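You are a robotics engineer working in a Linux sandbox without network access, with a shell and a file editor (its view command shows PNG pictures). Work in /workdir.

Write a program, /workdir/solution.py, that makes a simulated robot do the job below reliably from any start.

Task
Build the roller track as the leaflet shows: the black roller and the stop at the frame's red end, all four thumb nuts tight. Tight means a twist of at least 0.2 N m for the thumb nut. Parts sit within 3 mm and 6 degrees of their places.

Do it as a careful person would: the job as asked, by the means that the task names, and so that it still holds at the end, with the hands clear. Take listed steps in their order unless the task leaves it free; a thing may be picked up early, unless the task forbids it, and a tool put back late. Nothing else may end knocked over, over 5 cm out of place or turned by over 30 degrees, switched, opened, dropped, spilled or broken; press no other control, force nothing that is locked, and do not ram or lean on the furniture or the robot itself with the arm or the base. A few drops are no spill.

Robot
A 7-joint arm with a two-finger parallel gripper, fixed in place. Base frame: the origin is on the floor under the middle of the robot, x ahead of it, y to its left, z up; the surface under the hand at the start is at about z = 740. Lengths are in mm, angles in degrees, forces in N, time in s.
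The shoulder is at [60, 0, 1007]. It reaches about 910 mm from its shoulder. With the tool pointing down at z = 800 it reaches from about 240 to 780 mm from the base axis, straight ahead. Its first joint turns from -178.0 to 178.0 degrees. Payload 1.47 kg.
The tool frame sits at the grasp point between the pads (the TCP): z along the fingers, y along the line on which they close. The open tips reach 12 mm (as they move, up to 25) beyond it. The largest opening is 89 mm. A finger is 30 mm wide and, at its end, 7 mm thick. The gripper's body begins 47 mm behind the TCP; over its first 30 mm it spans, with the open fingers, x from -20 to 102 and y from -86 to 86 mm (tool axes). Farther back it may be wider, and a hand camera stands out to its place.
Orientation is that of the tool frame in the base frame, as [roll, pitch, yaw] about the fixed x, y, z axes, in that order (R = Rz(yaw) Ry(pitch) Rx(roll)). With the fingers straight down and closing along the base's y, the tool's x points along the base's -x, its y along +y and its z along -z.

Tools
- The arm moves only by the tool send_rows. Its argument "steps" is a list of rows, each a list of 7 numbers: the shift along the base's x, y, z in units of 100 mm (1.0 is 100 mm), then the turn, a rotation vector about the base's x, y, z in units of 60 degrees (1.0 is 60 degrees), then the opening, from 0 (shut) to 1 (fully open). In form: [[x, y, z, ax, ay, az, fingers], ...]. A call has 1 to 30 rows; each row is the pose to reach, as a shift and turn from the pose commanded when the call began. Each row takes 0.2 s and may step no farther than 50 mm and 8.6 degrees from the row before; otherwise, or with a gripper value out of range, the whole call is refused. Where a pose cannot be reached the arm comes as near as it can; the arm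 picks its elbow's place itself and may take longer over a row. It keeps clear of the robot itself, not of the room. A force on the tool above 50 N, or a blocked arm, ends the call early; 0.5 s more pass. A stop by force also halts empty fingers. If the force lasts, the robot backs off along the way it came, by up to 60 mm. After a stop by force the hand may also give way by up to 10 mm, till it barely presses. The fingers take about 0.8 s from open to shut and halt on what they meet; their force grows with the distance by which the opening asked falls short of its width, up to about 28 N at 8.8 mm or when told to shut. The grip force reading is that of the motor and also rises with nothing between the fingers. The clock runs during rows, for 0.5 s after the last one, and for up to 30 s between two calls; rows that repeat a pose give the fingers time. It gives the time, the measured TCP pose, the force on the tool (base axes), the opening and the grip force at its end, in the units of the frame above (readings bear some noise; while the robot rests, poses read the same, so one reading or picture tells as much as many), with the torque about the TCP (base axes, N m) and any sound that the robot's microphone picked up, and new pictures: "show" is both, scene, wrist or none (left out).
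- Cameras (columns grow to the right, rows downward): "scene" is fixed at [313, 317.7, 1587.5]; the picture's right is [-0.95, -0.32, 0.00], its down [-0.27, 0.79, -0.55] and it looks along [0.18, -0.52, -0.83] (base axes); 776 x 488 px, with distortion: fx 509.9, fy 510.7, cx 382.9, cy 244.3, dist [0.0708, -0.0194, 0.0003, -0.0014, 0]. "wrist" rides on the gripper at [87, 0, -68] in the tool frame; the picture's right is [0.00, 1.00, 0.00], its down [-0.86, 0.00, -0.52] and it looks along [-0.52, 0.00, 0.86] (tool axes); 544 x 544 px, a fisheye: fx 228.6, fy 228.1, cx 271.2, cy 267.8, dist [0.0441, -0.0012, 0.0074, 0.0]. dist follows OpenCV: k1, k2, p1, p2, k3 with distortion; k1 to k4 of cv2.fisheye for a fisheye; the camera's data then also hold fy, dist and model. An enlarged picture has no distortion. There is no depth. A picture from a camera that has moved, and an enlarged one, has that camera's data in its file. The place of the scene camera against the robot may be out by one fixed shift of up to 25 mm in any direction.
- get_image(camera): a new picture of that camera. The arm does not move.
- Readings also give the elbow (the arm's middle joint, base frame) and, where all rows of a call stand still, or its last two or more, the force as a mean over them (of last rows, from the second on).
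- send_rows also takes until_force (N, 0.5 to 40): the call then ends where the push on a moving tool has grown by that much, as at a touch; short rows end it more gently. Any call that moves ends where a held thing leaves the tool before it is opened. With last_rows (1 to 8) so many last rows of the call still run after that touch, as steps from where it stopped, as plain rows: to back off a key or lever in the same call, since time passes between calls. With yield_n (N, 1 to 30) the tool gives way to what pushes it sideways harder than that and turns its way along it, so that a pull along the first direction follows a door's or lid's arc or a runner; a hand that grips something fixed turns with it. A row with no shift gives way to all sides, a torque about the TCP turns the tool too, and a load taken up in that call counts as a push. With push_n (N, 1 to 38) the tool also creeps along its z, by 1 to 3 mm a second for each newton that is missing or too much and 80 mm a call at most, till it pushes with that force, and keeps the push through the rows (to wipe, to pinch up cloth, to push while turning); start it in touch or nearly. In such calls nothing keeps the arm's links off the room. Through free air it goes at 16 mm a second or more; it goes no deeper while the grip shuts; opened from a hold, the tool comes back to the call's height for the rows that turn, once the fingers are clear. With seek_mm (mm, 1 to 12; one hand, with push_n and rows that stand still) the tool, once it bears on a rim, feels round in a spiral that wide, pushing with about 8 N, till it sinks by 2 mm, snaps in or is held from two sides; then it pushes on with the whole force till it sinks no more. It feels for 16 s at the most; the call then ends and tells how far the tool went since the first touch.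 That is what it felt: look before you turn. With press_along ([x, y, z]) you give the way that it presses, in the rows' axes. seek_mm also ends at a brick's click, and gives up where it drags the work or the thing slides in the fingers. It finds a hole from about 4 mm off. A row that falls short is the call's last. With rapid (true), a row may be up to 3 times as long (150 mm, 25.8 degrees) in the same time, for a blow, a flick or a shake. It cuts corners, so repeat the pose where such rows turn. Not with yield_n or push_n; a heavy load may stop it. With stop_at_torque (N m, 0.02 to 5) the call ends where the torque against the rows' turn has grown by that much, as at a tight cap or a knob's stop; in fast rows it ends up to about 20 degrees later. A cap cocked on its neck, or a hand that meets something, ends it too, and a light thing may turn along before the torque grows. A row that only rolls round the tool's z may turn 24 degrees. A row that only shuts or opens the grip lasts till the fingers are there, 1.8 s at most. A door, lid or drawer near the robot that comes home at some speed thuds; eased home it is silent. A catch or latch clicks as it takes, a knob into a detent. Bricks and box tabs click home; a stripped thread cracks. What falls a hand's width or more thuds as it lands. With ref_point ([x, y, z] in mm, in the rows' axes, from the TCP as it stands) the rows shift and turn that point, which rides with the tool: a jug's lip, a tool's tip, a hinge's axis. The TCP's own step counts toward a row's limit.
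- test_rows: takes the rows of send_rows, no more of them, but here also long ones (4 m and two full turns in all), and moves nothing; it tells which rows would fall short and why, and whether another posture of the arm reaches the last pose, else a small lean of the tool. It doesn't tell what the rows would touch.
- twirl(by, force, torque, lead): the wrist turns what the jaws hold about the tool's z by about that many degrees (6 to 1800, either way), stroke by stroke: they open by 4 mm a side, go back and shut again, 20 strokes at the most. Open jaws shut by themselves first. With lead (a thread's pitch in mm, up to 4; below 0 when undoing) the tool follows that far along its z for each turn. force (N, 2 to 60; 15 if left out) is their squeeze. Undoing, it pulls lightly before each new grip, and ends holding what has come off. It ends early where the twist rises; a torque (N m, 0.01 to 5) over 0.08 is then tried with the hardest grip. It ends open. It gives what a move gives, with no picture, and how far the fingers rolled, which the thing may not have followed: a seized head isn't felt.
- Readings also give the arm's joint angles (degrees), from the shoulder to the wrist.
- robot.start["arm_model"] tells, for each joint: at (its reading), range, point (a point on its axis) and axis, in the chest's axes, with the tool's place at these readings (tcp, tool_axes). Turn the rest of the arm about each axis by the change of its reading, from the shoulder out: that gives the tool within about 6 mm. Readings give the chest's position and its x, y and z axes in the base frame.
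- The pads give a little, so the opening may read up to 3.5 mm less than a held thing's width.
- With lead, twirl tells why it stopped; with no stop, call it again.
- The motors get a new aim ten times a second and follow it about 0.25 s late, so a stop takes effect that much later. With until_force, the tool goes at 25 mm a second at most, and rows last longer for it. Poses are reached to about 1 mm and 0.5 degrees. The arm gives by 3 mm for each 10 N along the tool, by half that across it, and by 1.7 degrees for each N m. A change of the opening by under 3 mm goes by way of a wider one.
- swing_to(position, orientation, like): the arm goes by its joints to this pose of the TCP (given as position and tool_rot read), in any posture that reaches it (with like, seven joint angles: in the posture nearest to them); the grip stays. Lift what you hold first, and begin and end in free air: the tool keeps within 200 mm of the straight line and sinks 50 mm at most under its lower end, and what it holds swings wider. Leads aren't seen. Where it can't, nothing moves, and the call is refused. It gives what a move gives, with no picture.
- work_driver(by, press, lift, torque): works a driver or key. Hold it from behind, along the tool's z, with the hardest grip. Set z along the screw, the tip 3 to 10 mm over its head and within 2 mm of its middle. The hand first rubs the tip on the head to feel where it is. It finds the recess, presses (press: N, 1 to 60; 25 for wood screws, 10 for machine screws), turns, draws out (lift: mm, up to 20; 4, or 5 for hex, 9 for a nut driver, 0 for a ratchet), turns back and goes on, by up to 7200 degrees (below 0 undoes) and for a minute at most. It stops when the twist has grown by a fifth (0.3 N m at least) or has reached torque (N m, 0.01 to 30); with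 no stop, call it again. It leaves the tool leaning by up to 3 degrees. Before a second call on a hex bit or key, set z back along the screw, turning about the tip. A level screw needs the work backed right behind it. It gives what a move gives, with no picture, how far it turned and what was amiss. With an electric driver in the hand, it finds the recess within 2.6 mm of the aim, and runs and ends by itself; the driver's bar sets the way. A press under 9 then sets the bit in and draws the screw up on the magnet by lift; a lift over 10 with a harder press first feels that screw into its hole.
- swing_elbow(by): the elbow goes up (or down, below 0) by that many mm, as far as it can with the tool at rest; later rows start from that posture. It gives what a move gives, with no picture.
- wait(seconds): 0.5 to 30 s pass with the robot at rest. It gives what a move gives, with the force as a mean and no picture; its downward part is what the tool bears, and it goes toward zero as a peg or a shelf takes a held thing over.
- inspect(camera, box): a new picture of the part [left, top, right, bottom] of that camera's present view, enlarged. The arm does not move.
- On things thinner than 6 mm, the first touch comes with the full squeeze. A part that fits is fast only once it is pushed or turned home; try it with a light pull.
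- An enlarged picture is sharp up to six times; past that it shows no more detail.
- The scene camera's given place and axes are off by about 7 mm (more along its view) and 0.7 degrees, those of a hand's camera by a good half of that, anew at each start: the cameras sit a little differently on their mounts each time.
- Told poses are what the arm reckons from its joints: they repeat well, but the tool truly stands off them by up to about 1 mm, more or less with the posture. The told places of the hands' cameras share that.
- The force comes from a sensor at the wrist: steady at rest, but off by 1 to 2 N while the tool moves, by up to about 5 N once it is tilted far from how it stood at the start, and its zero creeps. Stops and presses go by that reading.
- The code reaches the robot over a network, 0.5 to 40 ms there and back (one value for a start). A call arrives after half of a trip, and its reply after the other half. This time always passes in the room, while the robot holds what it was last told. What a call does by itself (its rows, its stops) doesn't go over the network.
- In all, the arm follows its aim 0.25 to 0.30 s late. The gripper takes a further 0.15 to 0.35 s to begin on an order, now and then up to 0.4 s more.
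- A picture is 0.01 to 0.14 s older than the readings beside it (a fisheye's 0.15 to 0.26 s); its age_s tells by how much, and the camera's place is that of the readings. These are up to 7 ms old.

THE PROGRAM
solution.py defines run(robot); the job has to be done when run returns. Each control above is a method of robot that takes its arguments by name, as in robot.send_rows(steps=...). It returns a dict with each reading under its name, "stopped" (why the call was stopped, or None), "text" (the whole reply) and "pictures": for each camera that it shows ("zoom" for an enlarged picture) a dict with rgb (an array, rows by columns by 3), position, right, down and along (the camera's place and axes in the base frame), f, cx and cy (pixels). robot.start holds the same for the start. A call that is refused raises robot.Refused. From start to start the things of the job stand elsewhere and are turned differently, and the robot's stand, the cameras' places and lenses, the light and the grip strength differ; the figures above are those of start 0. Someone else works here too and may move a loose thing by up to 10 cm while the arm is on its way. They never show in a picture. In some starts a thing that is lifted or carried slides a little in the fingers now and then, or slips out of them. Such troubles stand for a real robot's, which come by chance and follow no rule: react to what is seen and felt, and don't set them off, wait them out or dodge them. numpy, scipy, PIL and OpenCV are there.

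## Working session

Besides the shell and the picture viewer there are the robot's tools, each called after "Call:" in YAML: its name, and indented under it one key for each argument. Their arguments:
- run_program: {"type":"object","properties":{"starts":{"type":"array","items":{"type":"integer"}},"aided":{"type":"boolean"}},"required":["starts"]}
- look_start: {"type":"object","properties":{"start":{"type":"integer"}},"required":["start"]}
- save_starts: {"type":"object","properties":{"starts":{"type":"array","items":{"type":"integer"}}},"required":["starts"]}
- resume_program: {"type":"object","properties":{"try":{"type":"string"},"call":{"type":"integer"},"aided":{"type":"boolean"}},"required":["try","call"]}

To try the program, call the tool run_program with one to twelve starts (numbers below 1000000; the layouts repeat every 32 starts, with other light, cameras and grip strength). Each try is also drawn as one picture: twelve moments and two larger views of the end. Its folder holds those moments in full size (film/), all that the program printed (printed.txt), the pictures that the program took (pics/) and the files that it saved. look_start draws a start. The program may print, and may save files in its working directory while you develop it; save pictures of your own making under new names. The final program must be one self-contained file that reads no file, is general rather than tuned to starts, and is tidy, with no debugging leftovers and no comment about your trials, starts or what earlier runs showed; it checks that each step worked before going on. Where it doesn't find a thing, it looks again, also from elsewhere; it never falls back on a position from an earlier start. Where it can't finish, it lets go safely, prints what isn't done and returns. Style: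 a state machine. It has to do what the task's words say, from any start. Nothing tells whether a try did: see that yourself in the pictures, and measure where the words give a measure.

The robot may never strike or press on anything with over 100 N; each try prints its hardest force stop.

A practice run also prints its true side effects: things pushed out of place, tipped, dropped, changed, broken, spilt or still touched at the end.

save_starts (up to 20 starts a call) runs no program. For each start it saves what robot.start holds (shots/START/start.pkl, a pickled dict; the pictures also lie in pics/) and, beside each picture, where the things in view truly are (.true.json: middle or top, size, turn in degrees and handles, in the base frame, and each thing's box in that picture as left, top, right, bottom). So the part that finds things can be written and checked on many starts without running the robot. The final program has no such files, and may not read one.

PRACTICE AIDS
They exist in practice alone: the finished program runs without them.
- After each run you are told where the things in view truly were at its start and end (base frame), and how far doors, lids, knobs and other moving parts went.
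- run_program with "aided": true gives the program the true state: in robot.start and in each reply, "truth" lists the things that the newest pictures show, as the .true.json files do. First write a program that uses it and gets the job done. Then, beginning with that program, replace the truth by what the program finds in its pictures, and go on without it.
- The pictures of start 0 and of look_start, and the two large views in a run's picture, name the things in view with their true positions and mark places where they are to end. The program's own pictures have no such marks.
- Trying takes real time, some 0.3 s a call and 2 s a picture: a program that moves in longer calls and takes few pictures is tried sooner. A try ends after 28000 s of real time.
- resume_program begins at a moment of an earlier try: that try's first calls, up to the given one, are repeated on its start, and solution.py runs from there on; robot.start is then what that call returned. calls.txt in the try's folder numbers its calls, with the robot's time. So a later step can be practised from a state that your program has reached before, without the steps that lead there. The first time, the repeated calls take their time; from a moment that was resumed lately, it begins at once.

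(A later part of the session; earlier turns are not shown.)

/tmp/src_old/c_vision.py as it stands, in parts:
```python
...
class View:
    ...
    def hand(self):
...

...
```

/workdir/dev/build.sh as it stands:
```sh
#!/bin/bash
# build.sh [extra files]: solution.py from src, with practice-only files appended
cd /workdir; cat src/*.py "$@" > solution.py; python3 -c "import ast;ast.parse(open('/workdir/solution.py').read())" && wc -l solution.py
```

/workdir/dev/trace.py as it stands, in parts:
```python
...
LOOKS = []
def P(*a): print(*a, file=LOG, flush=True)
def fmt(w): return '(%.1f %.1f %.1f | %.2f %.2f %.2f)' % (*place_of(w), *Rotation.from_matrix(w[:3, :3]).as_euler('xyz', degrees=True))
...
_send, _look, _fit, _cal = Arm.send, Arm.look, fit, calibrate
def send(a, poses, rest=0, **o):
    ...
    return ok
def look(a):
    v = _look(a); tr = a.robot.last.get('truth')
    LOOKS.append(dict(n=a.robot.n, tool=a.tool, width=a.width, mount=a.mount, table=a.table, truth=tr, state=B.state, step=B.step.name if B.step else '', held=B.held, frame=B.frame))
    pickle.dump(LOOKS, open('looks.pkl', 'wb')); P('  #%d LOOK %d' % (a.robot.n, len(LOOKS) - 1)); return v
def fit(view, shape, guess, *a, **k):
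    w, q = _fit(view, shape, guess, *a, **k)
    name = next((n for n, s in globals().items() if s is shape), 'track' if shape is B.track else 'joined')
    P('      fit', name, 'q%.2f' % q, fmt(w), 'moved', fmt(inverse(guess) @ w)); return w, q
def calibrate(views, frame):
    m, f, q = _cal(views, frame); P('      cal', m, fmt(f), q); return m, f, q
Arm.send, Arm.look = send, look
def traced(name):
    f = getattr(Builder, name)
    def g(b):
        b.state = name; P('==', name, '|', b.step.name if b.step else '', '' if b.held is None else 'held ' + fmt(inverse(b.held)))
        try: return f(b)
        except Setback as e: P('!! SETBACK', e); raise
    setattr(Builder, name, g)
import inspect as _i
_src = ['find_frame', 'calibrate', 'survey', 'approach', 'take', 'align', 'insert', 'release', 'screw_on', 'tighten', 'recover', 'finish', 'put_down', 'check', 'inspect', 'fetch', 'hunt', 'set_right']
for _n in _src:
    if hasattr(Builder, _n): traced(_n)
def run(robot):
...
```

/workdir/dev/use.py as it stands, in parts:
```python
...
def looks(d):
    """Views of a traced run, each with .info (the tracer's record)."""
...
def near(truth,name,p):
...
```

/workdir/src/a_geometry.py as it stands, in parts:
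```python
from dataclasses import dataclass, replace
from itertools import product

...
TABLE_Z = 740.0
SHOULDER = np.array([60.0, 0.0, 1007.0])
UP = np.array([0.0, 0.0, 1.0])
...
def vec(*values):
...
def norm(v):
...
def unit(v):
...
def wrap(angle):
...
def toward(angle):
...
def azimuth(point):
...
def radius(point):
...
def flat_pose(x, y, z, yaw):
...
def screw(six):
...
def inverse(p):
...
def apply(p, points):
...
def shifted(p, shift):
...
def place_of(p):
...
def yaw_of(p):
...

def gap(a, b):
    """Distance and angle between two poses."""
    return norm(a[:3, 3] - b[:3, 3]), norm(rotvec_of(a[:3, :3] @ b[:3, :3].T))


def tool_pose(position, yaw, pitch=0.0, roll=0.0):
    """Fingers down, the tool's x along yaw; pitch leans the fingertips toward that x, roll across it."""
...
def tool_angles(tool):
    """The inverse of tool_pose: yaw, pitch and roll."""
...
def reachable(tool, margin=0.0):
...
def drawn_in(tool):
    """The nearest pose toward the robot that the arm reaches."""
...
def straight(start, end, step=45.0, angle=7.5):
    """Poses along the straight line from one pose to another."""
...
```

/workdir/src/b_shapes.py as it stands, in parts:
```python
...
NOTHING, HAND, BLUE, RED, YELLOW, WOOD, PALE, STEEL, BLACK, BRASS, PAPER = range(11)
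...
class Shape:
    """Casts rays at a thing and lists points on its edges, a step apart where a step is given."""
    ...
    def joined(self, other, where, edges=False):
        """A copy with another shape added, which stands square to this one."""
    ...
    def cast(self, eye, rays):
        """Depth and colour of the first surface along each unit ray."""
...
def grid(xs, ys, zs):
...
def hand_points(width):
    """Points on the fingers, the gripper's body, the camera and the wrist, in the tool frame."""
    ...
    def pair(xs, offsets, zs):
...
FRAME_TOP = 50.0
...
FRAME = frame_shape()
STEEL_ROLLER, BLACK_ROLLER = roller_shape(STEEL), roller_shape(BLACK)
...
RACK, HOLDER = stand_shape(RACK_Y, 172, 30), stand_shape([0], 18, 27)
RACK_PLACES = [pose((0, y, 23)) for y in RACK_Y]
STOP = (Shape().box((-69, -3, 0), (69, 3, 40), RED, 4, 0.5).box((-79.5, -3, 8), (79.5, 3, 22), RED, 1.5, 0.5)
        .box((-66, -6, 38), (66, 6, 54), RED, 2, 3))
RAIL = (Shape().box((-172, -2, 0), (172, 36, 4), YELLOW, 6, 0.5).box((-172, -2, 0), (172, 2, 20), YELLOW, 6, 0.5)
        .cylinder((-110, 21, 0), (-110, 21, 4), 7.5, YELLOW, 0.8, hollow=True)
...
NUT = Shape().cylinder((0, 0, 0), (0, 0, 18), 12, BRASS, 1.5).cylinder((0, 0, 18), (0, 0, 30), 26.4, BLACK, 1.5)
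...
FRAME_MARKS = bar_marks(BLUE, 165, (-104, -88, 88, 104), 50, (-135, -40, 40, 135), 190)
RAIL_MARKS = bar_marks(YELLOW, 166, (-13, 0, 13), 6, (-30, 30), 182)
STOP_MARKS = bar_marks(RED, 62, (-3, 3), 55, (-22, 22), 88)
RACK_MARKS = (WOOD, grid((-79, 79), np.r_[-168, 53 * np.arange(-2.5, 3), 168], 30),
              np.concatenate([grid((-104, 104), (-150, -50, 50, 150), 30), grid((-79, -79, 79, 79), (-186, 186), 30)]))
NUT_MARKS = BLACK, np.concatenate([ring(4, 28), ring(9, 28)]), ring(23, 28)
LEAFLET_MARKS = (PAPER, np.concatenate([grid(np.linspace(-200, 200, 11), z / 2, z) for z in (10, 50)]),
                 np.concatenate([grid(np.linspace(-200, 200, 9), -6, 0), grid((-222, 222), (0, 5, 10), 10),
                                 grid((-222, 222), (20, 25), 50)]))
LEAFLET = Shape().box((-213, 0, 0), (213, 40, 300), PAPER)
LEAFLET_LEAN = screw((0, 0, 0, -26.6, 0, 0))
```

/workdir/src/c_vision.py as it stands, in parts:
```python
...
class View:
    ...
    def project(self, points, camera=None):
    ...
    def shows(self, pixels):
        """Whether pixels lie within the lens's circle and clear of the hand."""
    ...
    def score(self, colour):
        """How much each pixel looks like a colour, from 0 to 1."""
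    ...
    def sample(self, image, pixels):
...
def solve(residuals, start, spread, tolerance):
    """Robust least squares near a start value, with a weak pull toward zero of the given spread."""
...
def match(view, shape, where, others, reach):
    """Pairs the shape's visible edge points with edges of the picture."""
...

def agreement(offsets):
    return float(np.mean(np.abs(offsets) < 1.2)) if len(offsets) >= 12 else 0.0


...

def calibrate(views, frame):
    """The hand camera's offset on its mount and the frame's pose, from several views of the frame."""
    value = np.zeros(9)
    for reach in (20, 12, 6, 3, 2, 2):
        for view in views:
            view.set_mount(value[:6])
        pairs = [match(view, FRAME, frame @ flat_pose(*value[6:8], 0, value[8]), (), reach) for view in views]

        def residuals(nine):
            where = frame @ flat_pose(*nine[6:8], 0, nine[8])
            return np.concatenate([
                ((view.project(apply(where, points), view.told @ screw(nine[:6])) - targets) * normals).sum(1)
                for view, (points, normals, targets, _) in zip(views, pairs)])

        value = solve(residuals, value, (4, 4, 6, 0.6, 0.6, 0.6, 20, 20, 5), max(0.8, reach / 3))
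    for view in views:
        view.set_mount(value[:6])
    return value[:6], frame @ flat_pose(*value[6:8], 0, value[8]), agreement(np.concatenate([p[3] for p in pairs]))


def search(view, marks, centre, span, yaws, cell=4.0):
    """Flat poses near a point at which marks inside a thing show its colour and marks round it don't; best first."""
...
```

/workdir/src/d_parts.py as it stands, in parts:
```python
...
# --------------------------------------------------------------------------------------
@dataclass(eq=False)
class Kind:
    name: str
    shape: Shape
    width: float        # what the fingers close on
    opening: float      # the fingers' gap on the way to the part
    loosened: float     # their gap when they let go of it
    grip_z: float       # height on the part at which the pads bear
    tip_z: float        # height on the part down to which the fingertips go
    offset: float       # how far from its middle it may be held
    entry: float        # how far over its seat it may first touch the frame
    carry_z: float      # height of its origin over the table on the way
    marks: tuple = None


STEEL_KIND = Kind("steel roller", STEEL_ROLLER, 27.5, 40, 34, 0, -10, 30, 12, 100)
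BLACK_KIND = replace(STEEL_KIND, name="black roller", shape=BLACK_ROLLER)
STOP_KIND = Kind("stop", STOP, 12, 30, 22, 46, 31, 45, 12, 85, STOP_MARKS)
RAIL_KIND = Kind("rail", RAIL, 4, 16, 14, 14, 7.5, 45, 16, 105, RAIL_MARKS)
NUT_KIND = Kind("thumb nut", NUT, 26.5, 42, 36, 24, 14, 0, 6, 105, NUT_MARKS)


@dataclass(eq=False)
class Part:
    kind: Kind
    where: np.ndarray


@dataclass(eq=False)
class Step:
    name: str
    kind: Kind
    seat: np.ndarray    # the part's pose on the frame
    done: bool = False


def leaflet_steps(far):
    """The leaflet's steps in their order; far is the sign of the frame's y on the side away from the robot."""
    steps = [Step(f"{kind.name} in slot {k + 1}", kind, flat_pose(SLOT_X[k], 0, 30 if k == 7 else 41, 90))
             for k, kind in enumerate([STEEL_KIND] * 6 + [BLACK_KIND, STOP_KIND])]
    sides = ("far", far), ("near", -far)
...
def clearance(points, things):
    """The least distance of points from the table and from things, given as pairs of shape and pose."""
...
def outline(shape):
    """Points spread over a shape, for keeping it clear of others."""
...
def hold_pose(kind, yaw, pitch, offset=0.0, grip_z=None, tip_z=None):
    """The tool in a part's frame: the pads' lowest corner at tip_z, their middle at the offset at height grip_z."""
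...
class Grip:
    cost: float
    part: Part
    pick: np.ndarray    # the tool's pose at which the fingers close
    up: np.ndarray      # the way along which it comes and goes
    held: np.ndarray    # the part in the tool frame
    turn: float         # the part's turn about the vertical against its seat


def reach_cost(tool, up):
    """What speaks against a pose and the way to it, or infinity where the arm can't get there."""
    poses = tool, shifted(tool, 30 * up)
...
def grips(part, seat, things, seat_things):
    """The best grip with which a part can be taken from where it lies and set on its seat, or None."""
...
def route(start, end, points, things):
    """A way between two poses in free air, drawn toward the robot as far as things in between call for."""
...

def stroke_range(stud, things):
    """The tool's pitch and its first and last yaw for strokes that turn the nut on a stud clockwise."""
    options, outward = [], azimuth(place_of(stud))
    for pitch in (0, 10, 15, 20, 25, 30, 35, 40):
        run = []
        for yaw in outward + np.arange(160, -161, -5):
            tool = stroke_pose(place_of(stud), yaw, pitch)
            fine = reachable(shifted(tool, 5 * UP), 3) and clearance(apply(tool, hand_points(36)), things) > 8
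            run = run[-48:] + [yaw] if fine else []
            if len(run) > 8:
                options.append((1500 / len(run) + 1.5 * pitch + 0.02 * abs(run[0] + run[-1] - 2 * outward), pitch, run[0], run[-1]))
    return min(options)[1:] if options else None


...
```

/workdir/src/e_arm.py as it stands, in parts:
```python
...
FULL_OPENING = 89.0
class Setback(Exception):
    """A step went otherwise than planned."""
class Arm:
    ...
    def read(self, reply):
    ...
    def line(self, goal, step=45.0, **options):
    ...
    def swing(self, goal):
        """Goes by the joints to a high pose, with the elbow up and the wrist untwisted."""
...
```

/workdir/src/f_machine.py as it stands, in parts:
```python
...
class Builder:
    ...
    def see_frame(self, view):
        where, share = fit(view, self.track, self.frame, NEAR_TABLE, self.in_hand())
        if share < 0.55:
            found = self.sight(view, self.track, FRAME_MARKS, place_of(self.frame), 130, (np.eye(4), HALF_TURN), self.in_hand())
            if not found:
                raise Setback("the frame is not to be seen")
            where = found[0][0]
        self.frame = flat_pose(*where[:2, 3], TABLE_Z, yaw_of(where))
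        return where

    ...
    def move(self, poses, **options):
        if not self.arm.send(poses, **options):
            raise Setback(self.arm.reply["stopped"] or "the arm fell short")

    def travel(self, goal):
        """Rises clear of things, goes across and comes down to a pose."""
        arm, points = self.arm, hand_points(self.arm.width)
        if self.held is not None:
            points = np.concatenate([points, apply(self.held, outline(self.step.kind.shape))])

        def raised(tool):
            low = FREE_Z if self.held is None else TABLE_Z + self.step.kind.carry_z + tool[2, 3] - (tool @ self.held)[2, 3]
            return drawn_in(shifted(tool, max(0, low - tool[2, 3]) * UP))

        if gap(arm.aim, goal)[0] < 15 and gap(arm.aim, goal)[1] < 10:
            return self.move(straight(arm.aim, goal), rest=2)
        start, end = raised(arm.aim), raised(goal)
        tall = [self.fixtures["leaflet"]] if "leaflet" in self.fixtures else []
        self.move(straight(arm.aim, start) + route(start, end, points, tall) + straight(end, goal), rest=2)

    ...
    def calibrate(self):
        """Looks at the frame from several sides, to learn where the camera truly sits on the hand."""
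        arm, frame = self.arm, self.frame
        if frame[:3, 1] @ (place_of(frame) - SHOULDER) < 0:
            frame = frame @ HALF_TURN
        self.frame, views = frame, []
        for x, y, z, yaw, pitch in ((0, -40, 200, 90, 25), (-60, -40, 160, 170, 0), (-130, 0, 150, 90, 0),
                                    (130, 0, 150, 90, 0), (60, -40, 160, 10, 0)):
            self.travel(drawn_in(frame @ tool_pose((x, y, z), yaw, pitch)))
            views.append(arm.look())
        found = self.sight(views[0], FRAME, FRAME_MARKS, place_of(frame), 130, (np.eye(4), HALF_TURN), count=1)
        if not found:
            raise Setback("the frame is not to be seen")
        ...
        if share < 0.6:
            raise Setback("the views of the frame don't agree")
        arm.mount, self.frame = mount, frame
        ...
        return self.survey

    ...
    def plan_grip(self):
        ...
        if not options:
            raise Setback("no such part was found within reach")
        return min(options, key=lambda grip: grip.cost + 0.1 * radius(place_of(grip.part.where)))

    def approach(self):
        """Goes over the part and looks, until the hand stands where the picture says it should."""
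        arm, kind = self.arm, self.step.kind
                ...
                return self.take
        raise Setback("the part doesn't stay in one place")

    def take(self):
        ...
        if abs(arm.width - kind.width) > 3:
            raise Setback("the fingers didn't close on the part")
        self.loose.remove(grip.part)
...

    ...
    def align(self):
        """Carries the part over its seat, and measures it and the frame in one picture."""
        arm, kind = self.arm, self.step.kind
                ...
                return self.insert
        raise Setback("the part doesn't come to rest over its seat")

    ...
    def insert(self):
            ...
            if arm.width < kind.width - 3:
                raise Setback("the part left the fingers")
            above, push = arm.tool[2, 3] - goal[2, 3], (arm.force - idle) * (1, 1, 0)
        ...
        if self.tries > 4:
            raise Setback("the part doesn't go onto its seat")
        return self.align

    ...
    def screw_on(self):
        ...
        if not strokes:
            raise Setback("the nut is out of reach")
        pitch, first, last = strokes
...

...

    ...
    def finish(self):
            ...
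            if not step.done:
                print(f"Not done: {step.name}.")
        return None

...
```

```bash
cd /workdir; python3 - <<'E'
s=open('src/c_vision.py').read()
old=s[s.index('def agreement(offsets):'):s.index('def calibrate(views, frame):')]
new='''@dataclass
class Fit:
    where: np.ndarray
    share: float = 0.0      # of the shape's visible edge points, those that the picture bears out
    support: float = 0.0    # their number, less half of the others


def judged(where, offsets):
    agree = np.abs(offsets) < 1.2
    return Fit(where, float(agree.mean()), float(1.5 * agree.sum() - 0.5 * len(agree))) if len(agree) >= 12 else Fit(where)


def on_table(size=30.0, angle=10.0):
    """How far a thing that lies flat may be from its guess: shifts and turns about its own axes."""
    return vec(size, size, 0.02, 0.005, 0.005, angle)


def fit(view, shape, guess, spread, others=(), reaches=(12, 6, 3, 2)):
    """The pose near a guess at which a shape's edges meet the picture's."""
    value = np.zeros(6)
    for reach in reaches:
        points, normals, targets, offsets = match(view, shape, guess @ screw(value), others, reach)
        if len(points) < 10:
            return Fit(guess)

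        def residuals(six):
            return ((view.project(apply(guess @ screw(six), points)) - targets) * normals).sum(1)

        value = solve(residuals, value, spread, max(0.8, reach / 3))
    where = guess @ screw(value)
    return judged(where, match(view, shape, where, others, 3)[3])


def fit_upright(view, shape, guess, others=()):
    """Fits a part between pads or in slots, where it can only slide along its x and z and pivot about its y."""
    best = Fit(guess)
    for x, z, pitch in product((0, 8, -8, 16, -16), (0, -7, 7, -14), (0, 6, -6)):
        start = guess @ screw((x, 0, z, 0, pitch, 0))
        attempt = fit(view, shape, start, (8, 0.05, 5, 0.02, 6, 0.02), others, (10, 5, 3))
        best = max(best, attempt, key=lambda found: found.share)
        if best.share > 0.78:
            break
    return fit(view, shape, best.where, (2, 1, 2, 0.5, 2, 0.5), others, (3, 2, 2))


'''
s=s.replace(old,new)
s=s.replace('''    return value[:6], frame @ flat_pose(*value[6:8], 0, value[8]), agreement(np.concatenate([p[3] for p in pairs]))''','''    return value[:6], judged(frame @ flat_pose(*value[6:8], 0, value[8]), np.concatenate([pair[3] for pair in pairs]))''')
open('src/c_vision.py','w').write(s)
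s=open('src/d_parts.py').read()
s=s.replace('27.5, 40, 34, 0, -10, 30, 12, 100)','27.5, 40, 33, 0, -12, 30, 12, 97)').replace('RAIL, 4, 16, 14, 14, 7.5,','RAIL, 4, 16, 14, 14, 7,')
open('src/d_parts.py','w').write(s)
E
git init -q 2>/dev/null; mv src/f_machine.py /tmp/f_old.py
cat > src/f_scene.py <<'E'


# --------------------------------------------------------------------------------------
# What stands where, as far as the pictures have shown it.
# --------------------------------------------------------------------------------------
HALF_TURN = flat_pose(0, 0, 0, 180)
EITHER_WAY = np.eye(4), HALF_TURN
ALL_YAWS = np.arange(0, 180, 3)


def apart(a, b):
    return norm((place_of(a) - place_of(b))[:2])


def sight(view, shape, guesses, others=(), reaches=(20, 12, 6, 3, 2)):
    """The distinct poses near guesses at which a shape that lies flat fits the picture; the best first."""
    found = []
    fits = [fit(view, shape, guess, on_table(), others, reaches) for guess in guesses]
    for attempt in sorted(fits, key=lambda attempt: -attempt.support):
        if attempt.share > 0.55 and all(apart(attempt.where, other.where) > 20 for other in found):
            found.append(attempt)
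    return found


def candidates(view, marks, centre, span, count=3, variants=(np.eye(4),), yaws=ALL_YAWS):
    return [guess @ variant for guess, _ in search(view, marks, centre, span, yaws)[:count] for variant in variants]


def redness(view, frame):
    pixels = view.project(apply(frame, grid(np.arange(166, 186, 3), (-100, -90, -80, 80, 90, 100), FRAME_TOP)))
    return float((view.sample(view.score(RED), pixels) * view.shows(pixels)).sum())


class Scene:
    def __init__(self):
        self.frame, self.track = None, FRAME
        self.fixtures, self.loose = {}, []
        self.racked = [None] * len(RACK_PLACES)

    def built(self):
        return [] if self.frame is None else [(self.track, self.frame)]

    def things(self, but=None):
        parts = [(part.kind.shape, part.where) for part in self.loose if part is not but]
        return self.built() + list(self.fixtures.values()) + parts

    def see_frame(self, view, others=()):
        """The frame's pose in this picture, which shares the errors of the arm's present posture."""
        found = fit(view, self.track, self.frame, (20, 20, 1, 0.1, 0.1, 6), others)
        if found.share < 0.55:
            guesses = candidates(view, FRAME_MARKS, place_of(self.frame), 130, variants=EITHER_WAY)
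            guesses = [guess for guess in guesses if gap(guess, self.frame)[1] < 90]
            found = next(iter(sight(view, self.track, guesses, others)), None)
            if not found:
                raise Setback("the frame is not to be seen")
        self.frame = flat_pose(*found.where[:2, 3], TABLE_Z, yaw_of(found.where))
        return found.where

    def see_leaflet(self, view):
        centre = place_of(self.frame)
        outward = azimuth(centre)
        found = search(view, LEAFLET_MARKS, centre + 200 * toward(outward), 250, outward - 90 + np.arange(-60, 61, 3))
        if found:
            self.fixtures["leaflet"] = LEAFLET, found[0][0] @ LEAFLET_LEAN

    def see_rack(self, view, centre, span):
        """Finds the rack; its slots look alike, so each pose is weighed against those a slot farther on."""
        known = [self.fixtures["rack"][1]] if "rack" in self.fixtures else []
        found = sight(view, FULL_RACK, known) or sight(view, FULL_RACK, candidates(view, RACK_MARKS, centre, span))
        if not found:
            return False
        best = found[0]
        for shift in (53, -53, 106, -106):
            other = fit(view, FULL_RACK, found[0].where @ pose((0, shift, 0)), on_table(), (), (4, 2))
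            best = other if other.support > best.support + 6 * len(known) else best
        rack = min((best.where @ way for way in EITHER_WAY), key=lambda where: sum(gap(where, k)[1] for k in known))
        self.fixtures["rack"] = RACK, rack
        return True

    def see_racked(self, view):
        """Notes for each slot in plain view whether a steel roller, the black one or none lies in it."""
        rack, eye = self.fixtures["rack"][1], place_of(view.camera)
        for k, place in enumerate(RACK_PLACES):
            where = rack @ place
            facing = unit(np.cross(where[:3, 0], np.cross(eye - place_of(where), where[:3, 0])))
            points = apply(where, grid(np.linspace(-55, 55, 12), (-4, 0, 4), 0)) + 13 * unit(facing + UP)
            points = points[view.shows(view.project(points))]
            if len(points) < 9:
                continue
            behind = [(RACK, rack)] + [(STEEL_ROLLER, rack @ other) for other in RACK_PLACES if other is not place]
            plain = np.mean(cast(behind, eye, points)[1] == WOOD) > 0.7
            wood, black = (np.mean(view.sample(view.score(colour), view.project(points))) for colour in (WOOD, BLACK))
            if wood > 0.6:
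                self.racked[k] = None
            elif plain or self.racked[k] or not self.loose:
                self.racked[k] = BLACK_KIND if black > 0.65 else STEEL_KIND

    def see_parts(self, view, kind, centre, span):
        """Brings up to date where the loose parts of a kind lie near a point."""
        if kind in (STEEL_KIND, BLACK_KIND):
            if self.see_rack(view, centre, span + 160):
                self.see_racked(view)
                rack = self.fixtures["rack"][1]
                self.loose = [part for part in self.loose if part.slot is None]
                self.loose += [Part(own, rack @ RACK_PLACES[k], k) for k, own in enumerate(self.racked) if own]
            return
        others = self.built()
        if kind is STOP_KIND:
            found = sight(view, STOP_IN_HOLDER, candidates(view, STOP_MARKS, centre, span), others)[:1]
            if found:
                self.fixtures["holder"] = HOLDER, found[0].where
            poses = [attempt.where @ pose(7 * UP) for attempt in found]
        elif kind is RAIL_KIND:
            others += [(p.kind.shape, p.where) for p in self.loose if p.kind is STOP_KIND] + list(self.fixtures.values())
            guesses = candidates(view, RAIL_MARKS, centre, span, 4, [way @ pose((0, -17, 0)) for way in EITHER_WAY])
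            poses = [attempt.where for attempt in sight(view, RAIL, guesses, others)]
        else:
            found = sight(view, NUT, candidates(view, NUT_MARKS, centre, span, 8, yaws=[0]), others, (6, 3, 2))
            poses = [attempt.where for attempt in found if attempt.share > 0.7]
        poses = [where for where in poses if (np.abs(apply(inverse(self.frame), place_of(where))[:2]) > (178, 111)).any()]

        def outdated(part):
            seen_again = any(apart(part.where, where) < 25 for where in poses)
            return part.kind is kind and (seen_again or norm((place_of(part.where) - centre)[:2]) < span / 2)

        self.loose = [part for part in self.loose if not outdated(part)] + [Part(kind, where) for where in poses]

    def taken(self, part):
        self.loose.remove(part)
        if part.slot is not None:
            self.racked[part.slot] = None
E
cat > src/g_machine.py <<'E'


# --------------------------------------------------------------------------------------
# The job, as a state machine. Each state is a method that returns the next state.
# --------------------------------------------------------------------------------------
FREE_Z = TABLE_Z + 140
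TIGHT = 0.2
NUT_TRAVEL = 6.0
MOST_SETBACKS = 6


def overview(around, out):
    return tool_pose(SHOULDER * (1, 1, 0) + out * toward(around) + 1130 * UP, around, 25)


class Builder:
    def __init__(self, robot):
        self.arm, self.scene = Arm(robot), Scene()
        self.steps, self.step, self.setbacks = [], None, 0
        self.grip, self.held, self.goal, self.strokes = None, None, None, None

    def run(self):
        state = self.find_frame
        while state:
            try:
                state = state()
            except Setback as setback:
                print(f"Setback at {self.step.name if self.step else 'the start'}: {setback}.")
                self.setbacks += 1
                state = self.recover

    # ---- Moves ----

    def move(self, poses, **options):
        if not self.arm.send(poses, **options):
            raise Setback(self.arm.reply["stopped"] or "the arm fell short")

    def rise(self, height, step=25.0):
        self.move(straight(self.arm.aim, drawn_in(shifted(self.arm.aim, height * UP)), step), rest=2)

    def travel(self, goal):
        """Rises clear of things, goes across and comes down to a pose."""
        arm, points = self.arm, hand_points(self.arm.width)
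        if self.held is not None:
            points = np.concatenate([points, apply(self.held, outline(self.step.kind.shape))])

        def raised(tool):
            if self.held is None:
                return drawn_in(shifted(tool, max(0, FREE_Z - tool[2, 3]) * UP))
            return drawn_in(shifted(tool, max(0, TABLE_Z + self.step.kind.carry_z - (tool @ self.held)[2, 3]) * UP))

        distance, angle = gap(arm.aim, goal)
        if distance < 15 and angle < 10:
            return self.move(straight(arm.aim, goal), rest=2)
        start, end = raised(arm.aim), raised(goal)
        self.move(straight(arm.aim, start) + route(start, end, points, self.tall()) + straight(end, goal), rest=2)

    def tall(self):
        return [thing for name, thing in self.scene.fixtures.items() if name == "leaflet"]

    def holding(self):
        return self.held is not None and abs(self.arm.width - self.step.kind.width) < 2.5

    # ---- States: finding things ----

    def find_frame(self):
        arm = self.arm
        arm.line(drawn_in(shifted(arm.aim, max(0, 1110 - arm.aim[2, 3]) * UP)))
        start = azimuth(place_of(arm.tool))
        for around in sorted((-60, -25, 10, 45, 80), key=lambda angle: abs(angle - start / 2)):
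            arm.swing(overview(around, 400))
            arm.send([arm.aim], rest=1)
            found = search(arm.look(), FRAME_MARKS, SHOULDER + 550 * toward(around), 450, ALL_YAWS)
            if found and found[0][1] > 0.7:
                self.scene.frame = found[0][0]
                return self.calibrate
        raise Setback("the frame was not found")

    def calibrate(self):
        """Looks at the frame from several sides, to learn where the camera truly sits on the hand."""
        arm, frame, views = self.arm, self.scene.frame, []
        if frame[:3, 1] @ (place_of(frame) - SHOULDER) < 0:
            frame = frame @ HALF_TURN
        for x, y, z, yaw, pitch in ((0, -40, 200, 90, 25), (-60, -40, 160, 170, 0), (-130, 0, 150, 90, 0),
                                    (130, 0, 150, 90, 0), (60, -40, 160, 10, 0)):
            self.travel(drawn_in(frame @ tool_pose((x, y, z), yaw, pitch)))
            views.append(arm.look())
        guesses = candidates(views[0], FRAME_MARKS, place_of(frame), 130, 1, EITHER_WAY)
        if not guesses:
            raise Setback("the frame is not to be seen")
        mount, found = calibrate(views, max(guesses, key=lambda where: sum(redness(view, where) for view in views)))
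        if found.share < 0.6:
            raise Setback("the views of the frame don't agree")
        arm.mount, self.scene.frame, self.setbacks = mount, found.where, 0
        self.steps = leaflet_steps(np.sign(found.where[:3, 1] @ (place_of(found.where) - SHOULDER)))
        return self.survey

    def survey(self):
        scene, centre = self.scene, place_of(self.scene.frame)
        self.travel(overview(azimuth(centre), radius(centre) - 90))
        view = self.arm.look()
        scene.see_frame(view)
        scene.see_leaflet(view)
        for kind, span in ((STEEL_KIND, 360), (STOP_KIND, 640), (RAIL_KIND, 600), (NUT_KIND, 340)):
            scene.see_parts(view, kind, centre, span)
        return self.choose

    def choose(self):
        self.step = next((step for step in self.steps if not step.done), None)
        return self.approach if self.step else self.finish

    # ---- States: bringing a part to its seat ----

    def plan_grip(self, near=None):
        """The best grip on a part for this step; one at the pose already gone for comes first."""
        scene, step = self.scene, self.step

        def remoteness(part):
            return radius(place_of(part.where)) - (1000 if near is not None and apart(part.where, near) < 25 else 0)

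        parts = sorted((part for part in scene.loose if part.kind is step.kind), key=remoteness)
        seat_things = scene.built() + list(scene.fixtures.values())
        for part in parts:
            grip = grips(part, scene.frame @ step.seat, scene.things(part), seat_things)
            if grip:
                return grip
        raise Setback("no such part was found within reach")

    def approach(self):
        """Goes over the part and looks, until the hand stands where the picture says it should."""
        arm, kind = self.arm, self.step.kind
        arm.opening = kind.opening
        self.grip = self.plan_grip()
        for _ in range(4):
            over = self.grip.over()
            self.travel(over)
            self.scene.see_parts(arm.look(), kind, place_of(self.grip.part.where), 130)
            self.grip = self.plan_grip(self.grip.part.where)
            distance, angle = gap(over, self.grip.over())
            if distance < 20 and angle < 20:
                return self.take
        raise Setback("the part doesn't stay in one place")

    def take(self):
        arm, kind, grip = self.arm, self.step.kind, self.grip
        self.move(straight(arm.aim, shifted(grip.pick, 34 * grip.up)), rest=1)
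        self.move(straight(arm.aim, grip.pick, 5), until_force=8)
        arm.grip(0)
        self.held = grip.held
        if not self.holding():
            raise Setback("the fingers didn't close on the part")
        self.scene.taken(grip.part)
        self.move(straight(arm.aim, shifted(grip.pick, 30 * grip.up), 10))
        return self.align

    def see_held(self, view):
        """Measures how the part sits in the fingers."""
        found = fit_upright(view, self.step.kind.shape, self.arm.tool @ self.held)
        if not self.holding() or found.share < 0.55:
            raise Setback("the part is not to be seen in the fingers")
        self.held = inverse(self.arm.tool) @ found.where
        return self.step.kind.shape, found.where

    def align(self):
        """Carries the part over its seat, and measures it and the frame in one picture."""
        def aim_at(frame):
            self.goal = frame @ self.step.seat @ flat_pose(0, 0, 0, self.grip.turn) @ inverse(self.held)
            return drawn_in(shifted(self.goal, (self.step.kind.entry + 14) * UP))

        hover = aim_at(self.scene.frame)
        for _ in range(4):
            self.travel(hover)
            view = self.arm.look()
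            hover = aim_at(self.scene.see_frame(view, [self.see_held(view)]))
            distance, angle = gap(self.arm.aim, hover)
            if distance < 3 and angle < 2.5:
                return self.insert
        raise Setback("the part doesn't come to rest over its seat")

    def insert(self):
        """Lowers the part, giving way sideways to slopes, until it bears at the depth of its seat."""
        arm, kind, goal = self.arm, self.step.kind, self.goal
        self.move(straight(arm.aim, shifted(goal, (kind.entry + 3) * UP)), rest=2)
        arm.line(shifted(goal, -2.5 * UP), 2, yield_n=2, until_force=14)
        arm.aim = arm.tool
        if not self.holding():
            raise Setback("the part left the fingers")
        if arm.tool[2, 3] - goal[2, 3] > 2.8:
            raise Setback("the part doesn't go onto its seat")
        return self.release

    def release(self):
        self.arm.grip(self.step.kind.loosened)
        self.held = None
        return self.screw_on if self.step.kind is NUT_KIND else self.check

    def check(self):
        """Steps back and sees whether the part sits where the leaflet has it."""
        scene, step = self.scene, self.step
        self.rise(45)
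        view = self.arm.look()
        seat = shifted(step.seat, -NUT_TRAVEL * UP) if step.kind is NUT_KIND else step.seat
        frame = scene.see_frame(view, [(step.kind.shape, scene.frame @ seat)])
        found = fit_upright(view, step.kind.shape, frame @ seat, [(scene.track, frame)])
        scene.track = scene.track.joined(step.kind.shape, seat, step.kind is RAIL_KIND)
        step.done, self.setbacks = True, 0
        return self.choose

    # ---- States: the thumb nuts ----

    def stroke(self, first, last, lift=0.0, side=0.0, step=20.0):
        """Poses that turn the hand about the stud from one yaw to another."""
        yaws = np.linspace(first, last, int(abs(first - last) / step) + 2)[1:]
        return [shifted(self.strokes.pose(yaw), lift * UP + side * toward(yaw + 90)) for yaw in yaws]

    def wind_back(self, to):
        """Lets go of the nut and turns the open hand back."""
        now = self.strokes.yaw(self.arm.aim)
        self.arm.grip(NUT_KIND.loosened)
        self.move(self.stroke(now, to, 2) + self.stroke(to, to, 0.8), rest=1, rapid=True)

    def twist(self):
        """The torque about the stud's axis that the hand feels."""
        arm = self.arm
        return arm.torque[2] + np.cross(place_of(arm.tool) - self.strokes.centre, arm.force)[2] / 1000

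    def screw_on(self):
        """Runs the nut down stroke by stroke until it bears on the rail."""
        arm, stud = self.arm, place_of(self.arm.tool @ self.grip.held)
        strokes = self.strokes = plan_strokes(place_of(self.scene.frame @ self.step.seat), self.tall())
        if not strokes:
            raise Setback("the nut is out of reach")
        self.rise(30)
        self.travel(drawn_in(shifted(strokes.pose(strokes.first), 30 * UP)))
        self.move(straight(arm.aim, shifted(strokes.pose(strokes.first), 0.8 * UP), 5), until_force=8)
        turned = 0
        while turned < 3600:
            idle = arm.force
            arm.grip(0)
            if abs(arm.width - NUT_KIND.width) > 2.5:
                raise Setback("the nut is not on its stud")
            strokes.centre = strokes.centre + 0.07 * (arm.force - idle) * (1, 1, 0)
            free = arm.send(self.stroke(strokes.first, strokes.last), rapid=True, stop_at_torque=0.12)
            turned += max(strokes.first - strokes.yaw(arm.tool), 60)
            self.wind_back(strokes.first)
            if not free and turned > 1800:
                return self.tighten
        raise Setback("the nut doesn't come to bear")

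    def tighten(self):
        """Turns on in short steps, leaning on one pad for more friction, until the pads slip on the nut."""
        arm, strokes, best = self.arm, self.strokes, 0.0
        for _ in range(4):
            idle = self.twist()
            arm.grip(0)
            for goal in self.stroke(strokes.first, strokes.first - 60, 0, 1.5, 8):
                arm.send([goal])
                best = max(best, self.twist() - idle)
            self.wind_back(strokes.first)
            if best > 1.4 * TIGHT:
                break
        if best < 1.1 * TIGHT:
            raise Setback(f"the nut took only {best:.2f} N m")
        return self.check

    # ---- States: when something went wrong, and the end ----

    def recover(self):
        arm = self.arm
        if self.holding():
            arm.line(drawn_in(shifted(arm.aim, 20 * UP)), 10)
            return self.align if self.setbacks <= MOST_SETBACKS else self.put_down
        self.held = None
        arm.grip(self.step.kind.loosened if self.step else FULL_OPENING)
        arm.line(drawn_in(shifted(arm.aim, 60 * UP)), 20)
        if self.setbacks > MOST_SETBACKS:
            return self.finish
        return self.survey if self.steps else self.find_frame

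    def put_down(self):
        """Takes the part back to where it lay."""
        arm, grip = self.arm, self.grip
        goal = grip.pick @ grip.held @ inverse(self.held)
        self.travel(drawn_in(shifted(goal, 34 * grip.up)))
        arm.line(shifted(goal, -2 * grip.up), 3, yield_n=2, until_force=8)
        arm.grip(self.step.kind.opening)
        self.held = None
        return self.recover

    def finish(self):
        arm = self.arm
        arm.line(drawn_in(shifted(arm.aim, max(0, 950 - arm.aim[2, 3]) * UP)))
        for step in self.steps:
            if not step.done:
                print(f"Not done: {step.name}.")
        return None


def run(robot):
    Builder(robot).run()
E
python3 - <<'E'
s=open('/workdir/src/d_parts.py').read()
s=s.replace('''    kind: Kind
    where: np.ndarray


@dataclass(eq=False)
class Step''','''    kind: Kind
    where: np.ndarray
    slot: int = None    # its place in the rack


@dataclass(eq=False)
class Step''')
s=s.replace('''    turn: float         # the part's turn about the vertical against its seat
''','''    turn: float         # the part's turn about the vertical against its seat

    def over(self):
        return drawn_in(shifted(self.pick, 60 * self.up))
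''')
old=s[s.index('def stroke_range(stud, things):'):]
new='''@dataclass
class Strokes:
    """How the hand turns a nut: about a centre, at a pitch, clockwise from the first yaw to the last."""
    centre: np.ndarray
    pitch: float
    first: float = 0.0
    last: float = 0.0

    def pose(self, yaw):
        """The fingertips stay just over the rail's lip, the pads on the nut's head."""
        return pose((*self.centre[:2], TABLE_Z)) @ hold_pose(NUT_KIND, yaw, self.pitch, 0, 81, 73.5)

    def yaw(self, tool):
        middle = (self.first + self.last) / 2
        return middle + wrap(tool_angles(tool)[0] - middle)


def plan_strokes(stud, things):
    """The longest and most upright strokes that the arm can make about a stud, or None."""
    options, outward = [], azimuth(stud)
    for pitch in (0, 10, 15, 20, 25, 30, 35, 40):
        run = []
        for yaw in outward + np.arange(150, -151, -5):
            tool = Strokes(stud, pitch).pose(yaw)
            fine = reachable(shifted(tool, 5 * UP), 3) and clearance(apply(tool, hand_points(36)), things) > 8
            run = run[-48:] + [yaw] if fine else []
            if len(run) > 8:
                cost = 1500 / len(run) + 1.5 * pitch + 0.02 * abs(run[0] + run[-1] - 2 * outward)
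                options.append((cost, pitch, run[0], run[-1]))
    return Strokes(stud, *min(options)[1:]) if options else None
'''
s=s.replace(old,new)
open('/workdir/src/d_parts.py','w').write(s)
s=open('/workdir/src/b_shapes.py').read()
s=s.replace('''RAIL = (Shape()''','''STOP_IN_HOLDER = HOLDER.joined(STOP, pose(7 * UP), True)
FULL_RACK = reduce(lambda shape, place: shape.joined(STEEL_ROLLER, place), RACK_PLACES, RACK)
RAIL = (Shape()''')
open('/workdir/src/b_shapes.py','w').write(s)
s=open('/workdir/src/a_geometry.py').read()
s=s.replace('from itertools','from functools import reduce\nfrom itertools')
open('/workdir/src/a_geometry.py','w').write(s)
s=open('/workdir/dev/trace.py').read()
old=s[s.index('def look(a):'):s.index('Arm.send, Arm.look =')]
new='''def look(a):
    v = _look(a); tr = a.robot.last.get('truth'); S = B.scene
    LOOKS.append(dict(n=a.robot.n, tool=a.tool, width=a.width, mount=a.mount, table=a.table, truth=tr, state=B.state, step=B.step.name if B.step else '', held=B.held, frame=S.frame,
                      fixtures={k: w for k, (_, w) in S.fixtures.items()}, loose=[(p.kind.name, p.where, p.slot) for p in S.loose], done=[s.done for s in B.steps]))
    pickle.dump(LOOKS, open('looks.pkl', 'wb')); P('  #%d LOOK %d' % (a.robot.n, len(LOOKS) - 1)); return v
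DEPTH = [0]
def logged(f, tag):
    def g(view, shape, guess, *a, **k):
        DEPTH[0] += 1; t0 = time.process_time()
        try: r = f(view, shape, guess, *a, **k)
        finally: DEPTH[0] -= 1
        name = next((n for n, s in globals().items() if s is shape), 'track' if shape is B.scene.track else 'joined')
        if not DEPTH[0]: P('     ', tag, name, 'q%.2f s%.0f' % (r.share, r.support), fmt(r.where), 'moved', fmt(inverse(guess) @ r.where), '%.1fs' % (time.process_time() - t0))
        return r
    return g
fit, fit_upright = logged(fit, 'fit'), logged(fit_upright, 'upright')
def calibrate(views, frame):
    m, f = _cal(views, frame); P('      cal', m, fmt(f.where), f.share); return m, f
_ps = plan_strokes
def plan_strokes(*a):
    r = _ps(*a); P('      strokes', r); return r
'''
s=s.replace(old,new)
open('/workdir/dev/trace.py','w').write(s)
E
cat > /tmp/c2.py <<'E'
exec(open('/workdir/dev/use.py').read())
for d in ['013_start3','013_start16']:
    V=looks(d); S=Scene()
    for k,v in enumerate(V):
        i=v.info; S.frame=i['frame']
        if i['state']=='survey' and 'leaflet' not in S.fixtures:
            S.see_leaflet(v); w=S.fixtures['leaflet'][1]; t=near(i['truth'],'leaflet',vec(0,0,0)); print('leaflet',apply(w,(0,0,148)),yaw_of(w),t)
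        if i['state'] in('survey','approach'):
            t0=time.time(); S.see_parts(v,STEEL_KIND,place_of(S.frame) if i['state']=='survey' else place_of(v.tool),360 if i['state']=='survey' else 130)
            print(d,k,i['state'],place_of(S.fixtures['rack'][1]),''.join('-' if r is None else r.name[0] for r in S.racked),'%.1fs'%(time.time()-t0))
E
python3 /tmp/c2.py
```

```text
leaflet [424.88 749.38 872.33] 6.159832431347483 None
013_start3 6 survey [ 32.53 485.   740.  ] ssss--s 0.4s
013_start3 7 approach [ 31.45 483.57 740.  ] ssssbss 0.2s
013_start3 8 approach [ 31.44 483.51 740.01] ssssbss 0.2s
013_start3 9 approach [ 31.43 482.9  740.01] ssssbss 0.2s
013_start3 10 approach [ 31.64 483.1  740.01] ssssbss 0.2s
013_start3 18 approach [ 31.45 483.37 740.01] ssssbs- 0.2s
013_start3 23 approach [ 31.51 483.45 740.01] ssssb-- 0.2s
013_start3 24 approach [ 31.54 483.01 740.02] ssssb-- 0.2s
013_start3 25 approach [ 31.23 483.09 740.02] ssssb-- 0.2s
013_start3 26 approach [ 31.11 482.45 740.01] ssssb-- 0.2s
013_start3 27 survey [ 32.27 484.86 740.  ] ssssb-- 0.2s
013_start3 28 approach [ 31.04 483.17 740.01] ssssb-- 0.2s
013_start3 29 approach [ 31.01 483.67 740.01] ssssb-- 0.2s
013_start3 30 survey [ 32.48 485.54 740.01] ssssb-- 0.2s
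013_start3 31 approach [ 31.22 484.39 740.01] ssssb-- 0.2s
013_start3 32 approach [ 31.22 484.39 740.01] ssssb-- 0.2s
013_start3 33 survey [ 31.82 485.91 740.01] ssssb-- 0.2s
013_start3 34 approach [ 31.13 484.4  740.02] ssssb-- 0.2s
013_start3 35 approach [ 31.04 484.49 740.03] ssssb-- 0.2s
013_start3 36 approach [ 31.16 484.04 740.03] ssssb-- 0.2s
013_start3 37 approach [ 31.4  483.69 740.05] ssssb-- 0.2s
leaflet [ 762.22 -322.04  872.33] -95.77607244414817 None
013_start16 6 survey [484.3  122.64 740.  ] ssss--s 0.4s
013_start16 7 approach [482.98 122.05 740.02] ssssbss 0.2s
013_start16 8 approach [483.   122.52 740.03] ssssbss 0.2s
013_start16 9 approach [482.52 122.07 740.04] ssssbss 0.2s
013_start16 10 approach [482.76 122.28 740.05] ssssbss 0.2s
013_start16 11 survey [484.17 122.75 740.05] ssssbss 0.2s
013_start16 12 approach [483.23 122.33 740.07] ssssbss 0.2s
013_start16 13 approach [482.62 122.15 740.08] ssssbss 0.2s
013_start16 14 approach [483.16 122.3  740.09] ssssbss 0.2s
013_start16 15 approach [482.74 122.31 740.11] ssssbss 0.2s
013_start16 16 survey [484.06 122.42 740.11] ssssbss 0.2s
013_start16 17 approach [482.94 122.37 740.12] ssssbss 0.2s
013_start16 18 approach [483.4  122.05 740.13] ssssbss 0.2s
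013_start16 21 approach [483.45 122.33 740.14] ssssbs- 0.2s
```

```bash
cd /workdir; rm -rf .git; python3 - <<'E'
s=open('/workdir/src/a_geometry.py').read()
s=s.replace('''def gap(a, b):''','''def levelled(p, z=TABLE_Z):
    return flat_pose(*p[:2, 3], z, yaw_of(p))


def gap(a, b):''')
open('/workdir/src/a_geometry.py','w').write(s)
s=open('/workdir/src/f_scene.py').read()
s=s.replace("self.frame = flat_pose(*found.where[:2, 3], TABLE_Z, yaw_of(found.where))","self.frame = levelled(found.where)").replace('self.fixtures["rack"] = RACK, rack','self.fixtures["rack"] = RACK, levelled(rack)')
open('/workdir/src/f_scene.py','w').write(s)
E
dev/build.sh dev/trace.py
```

```text
1398 solution.py
```

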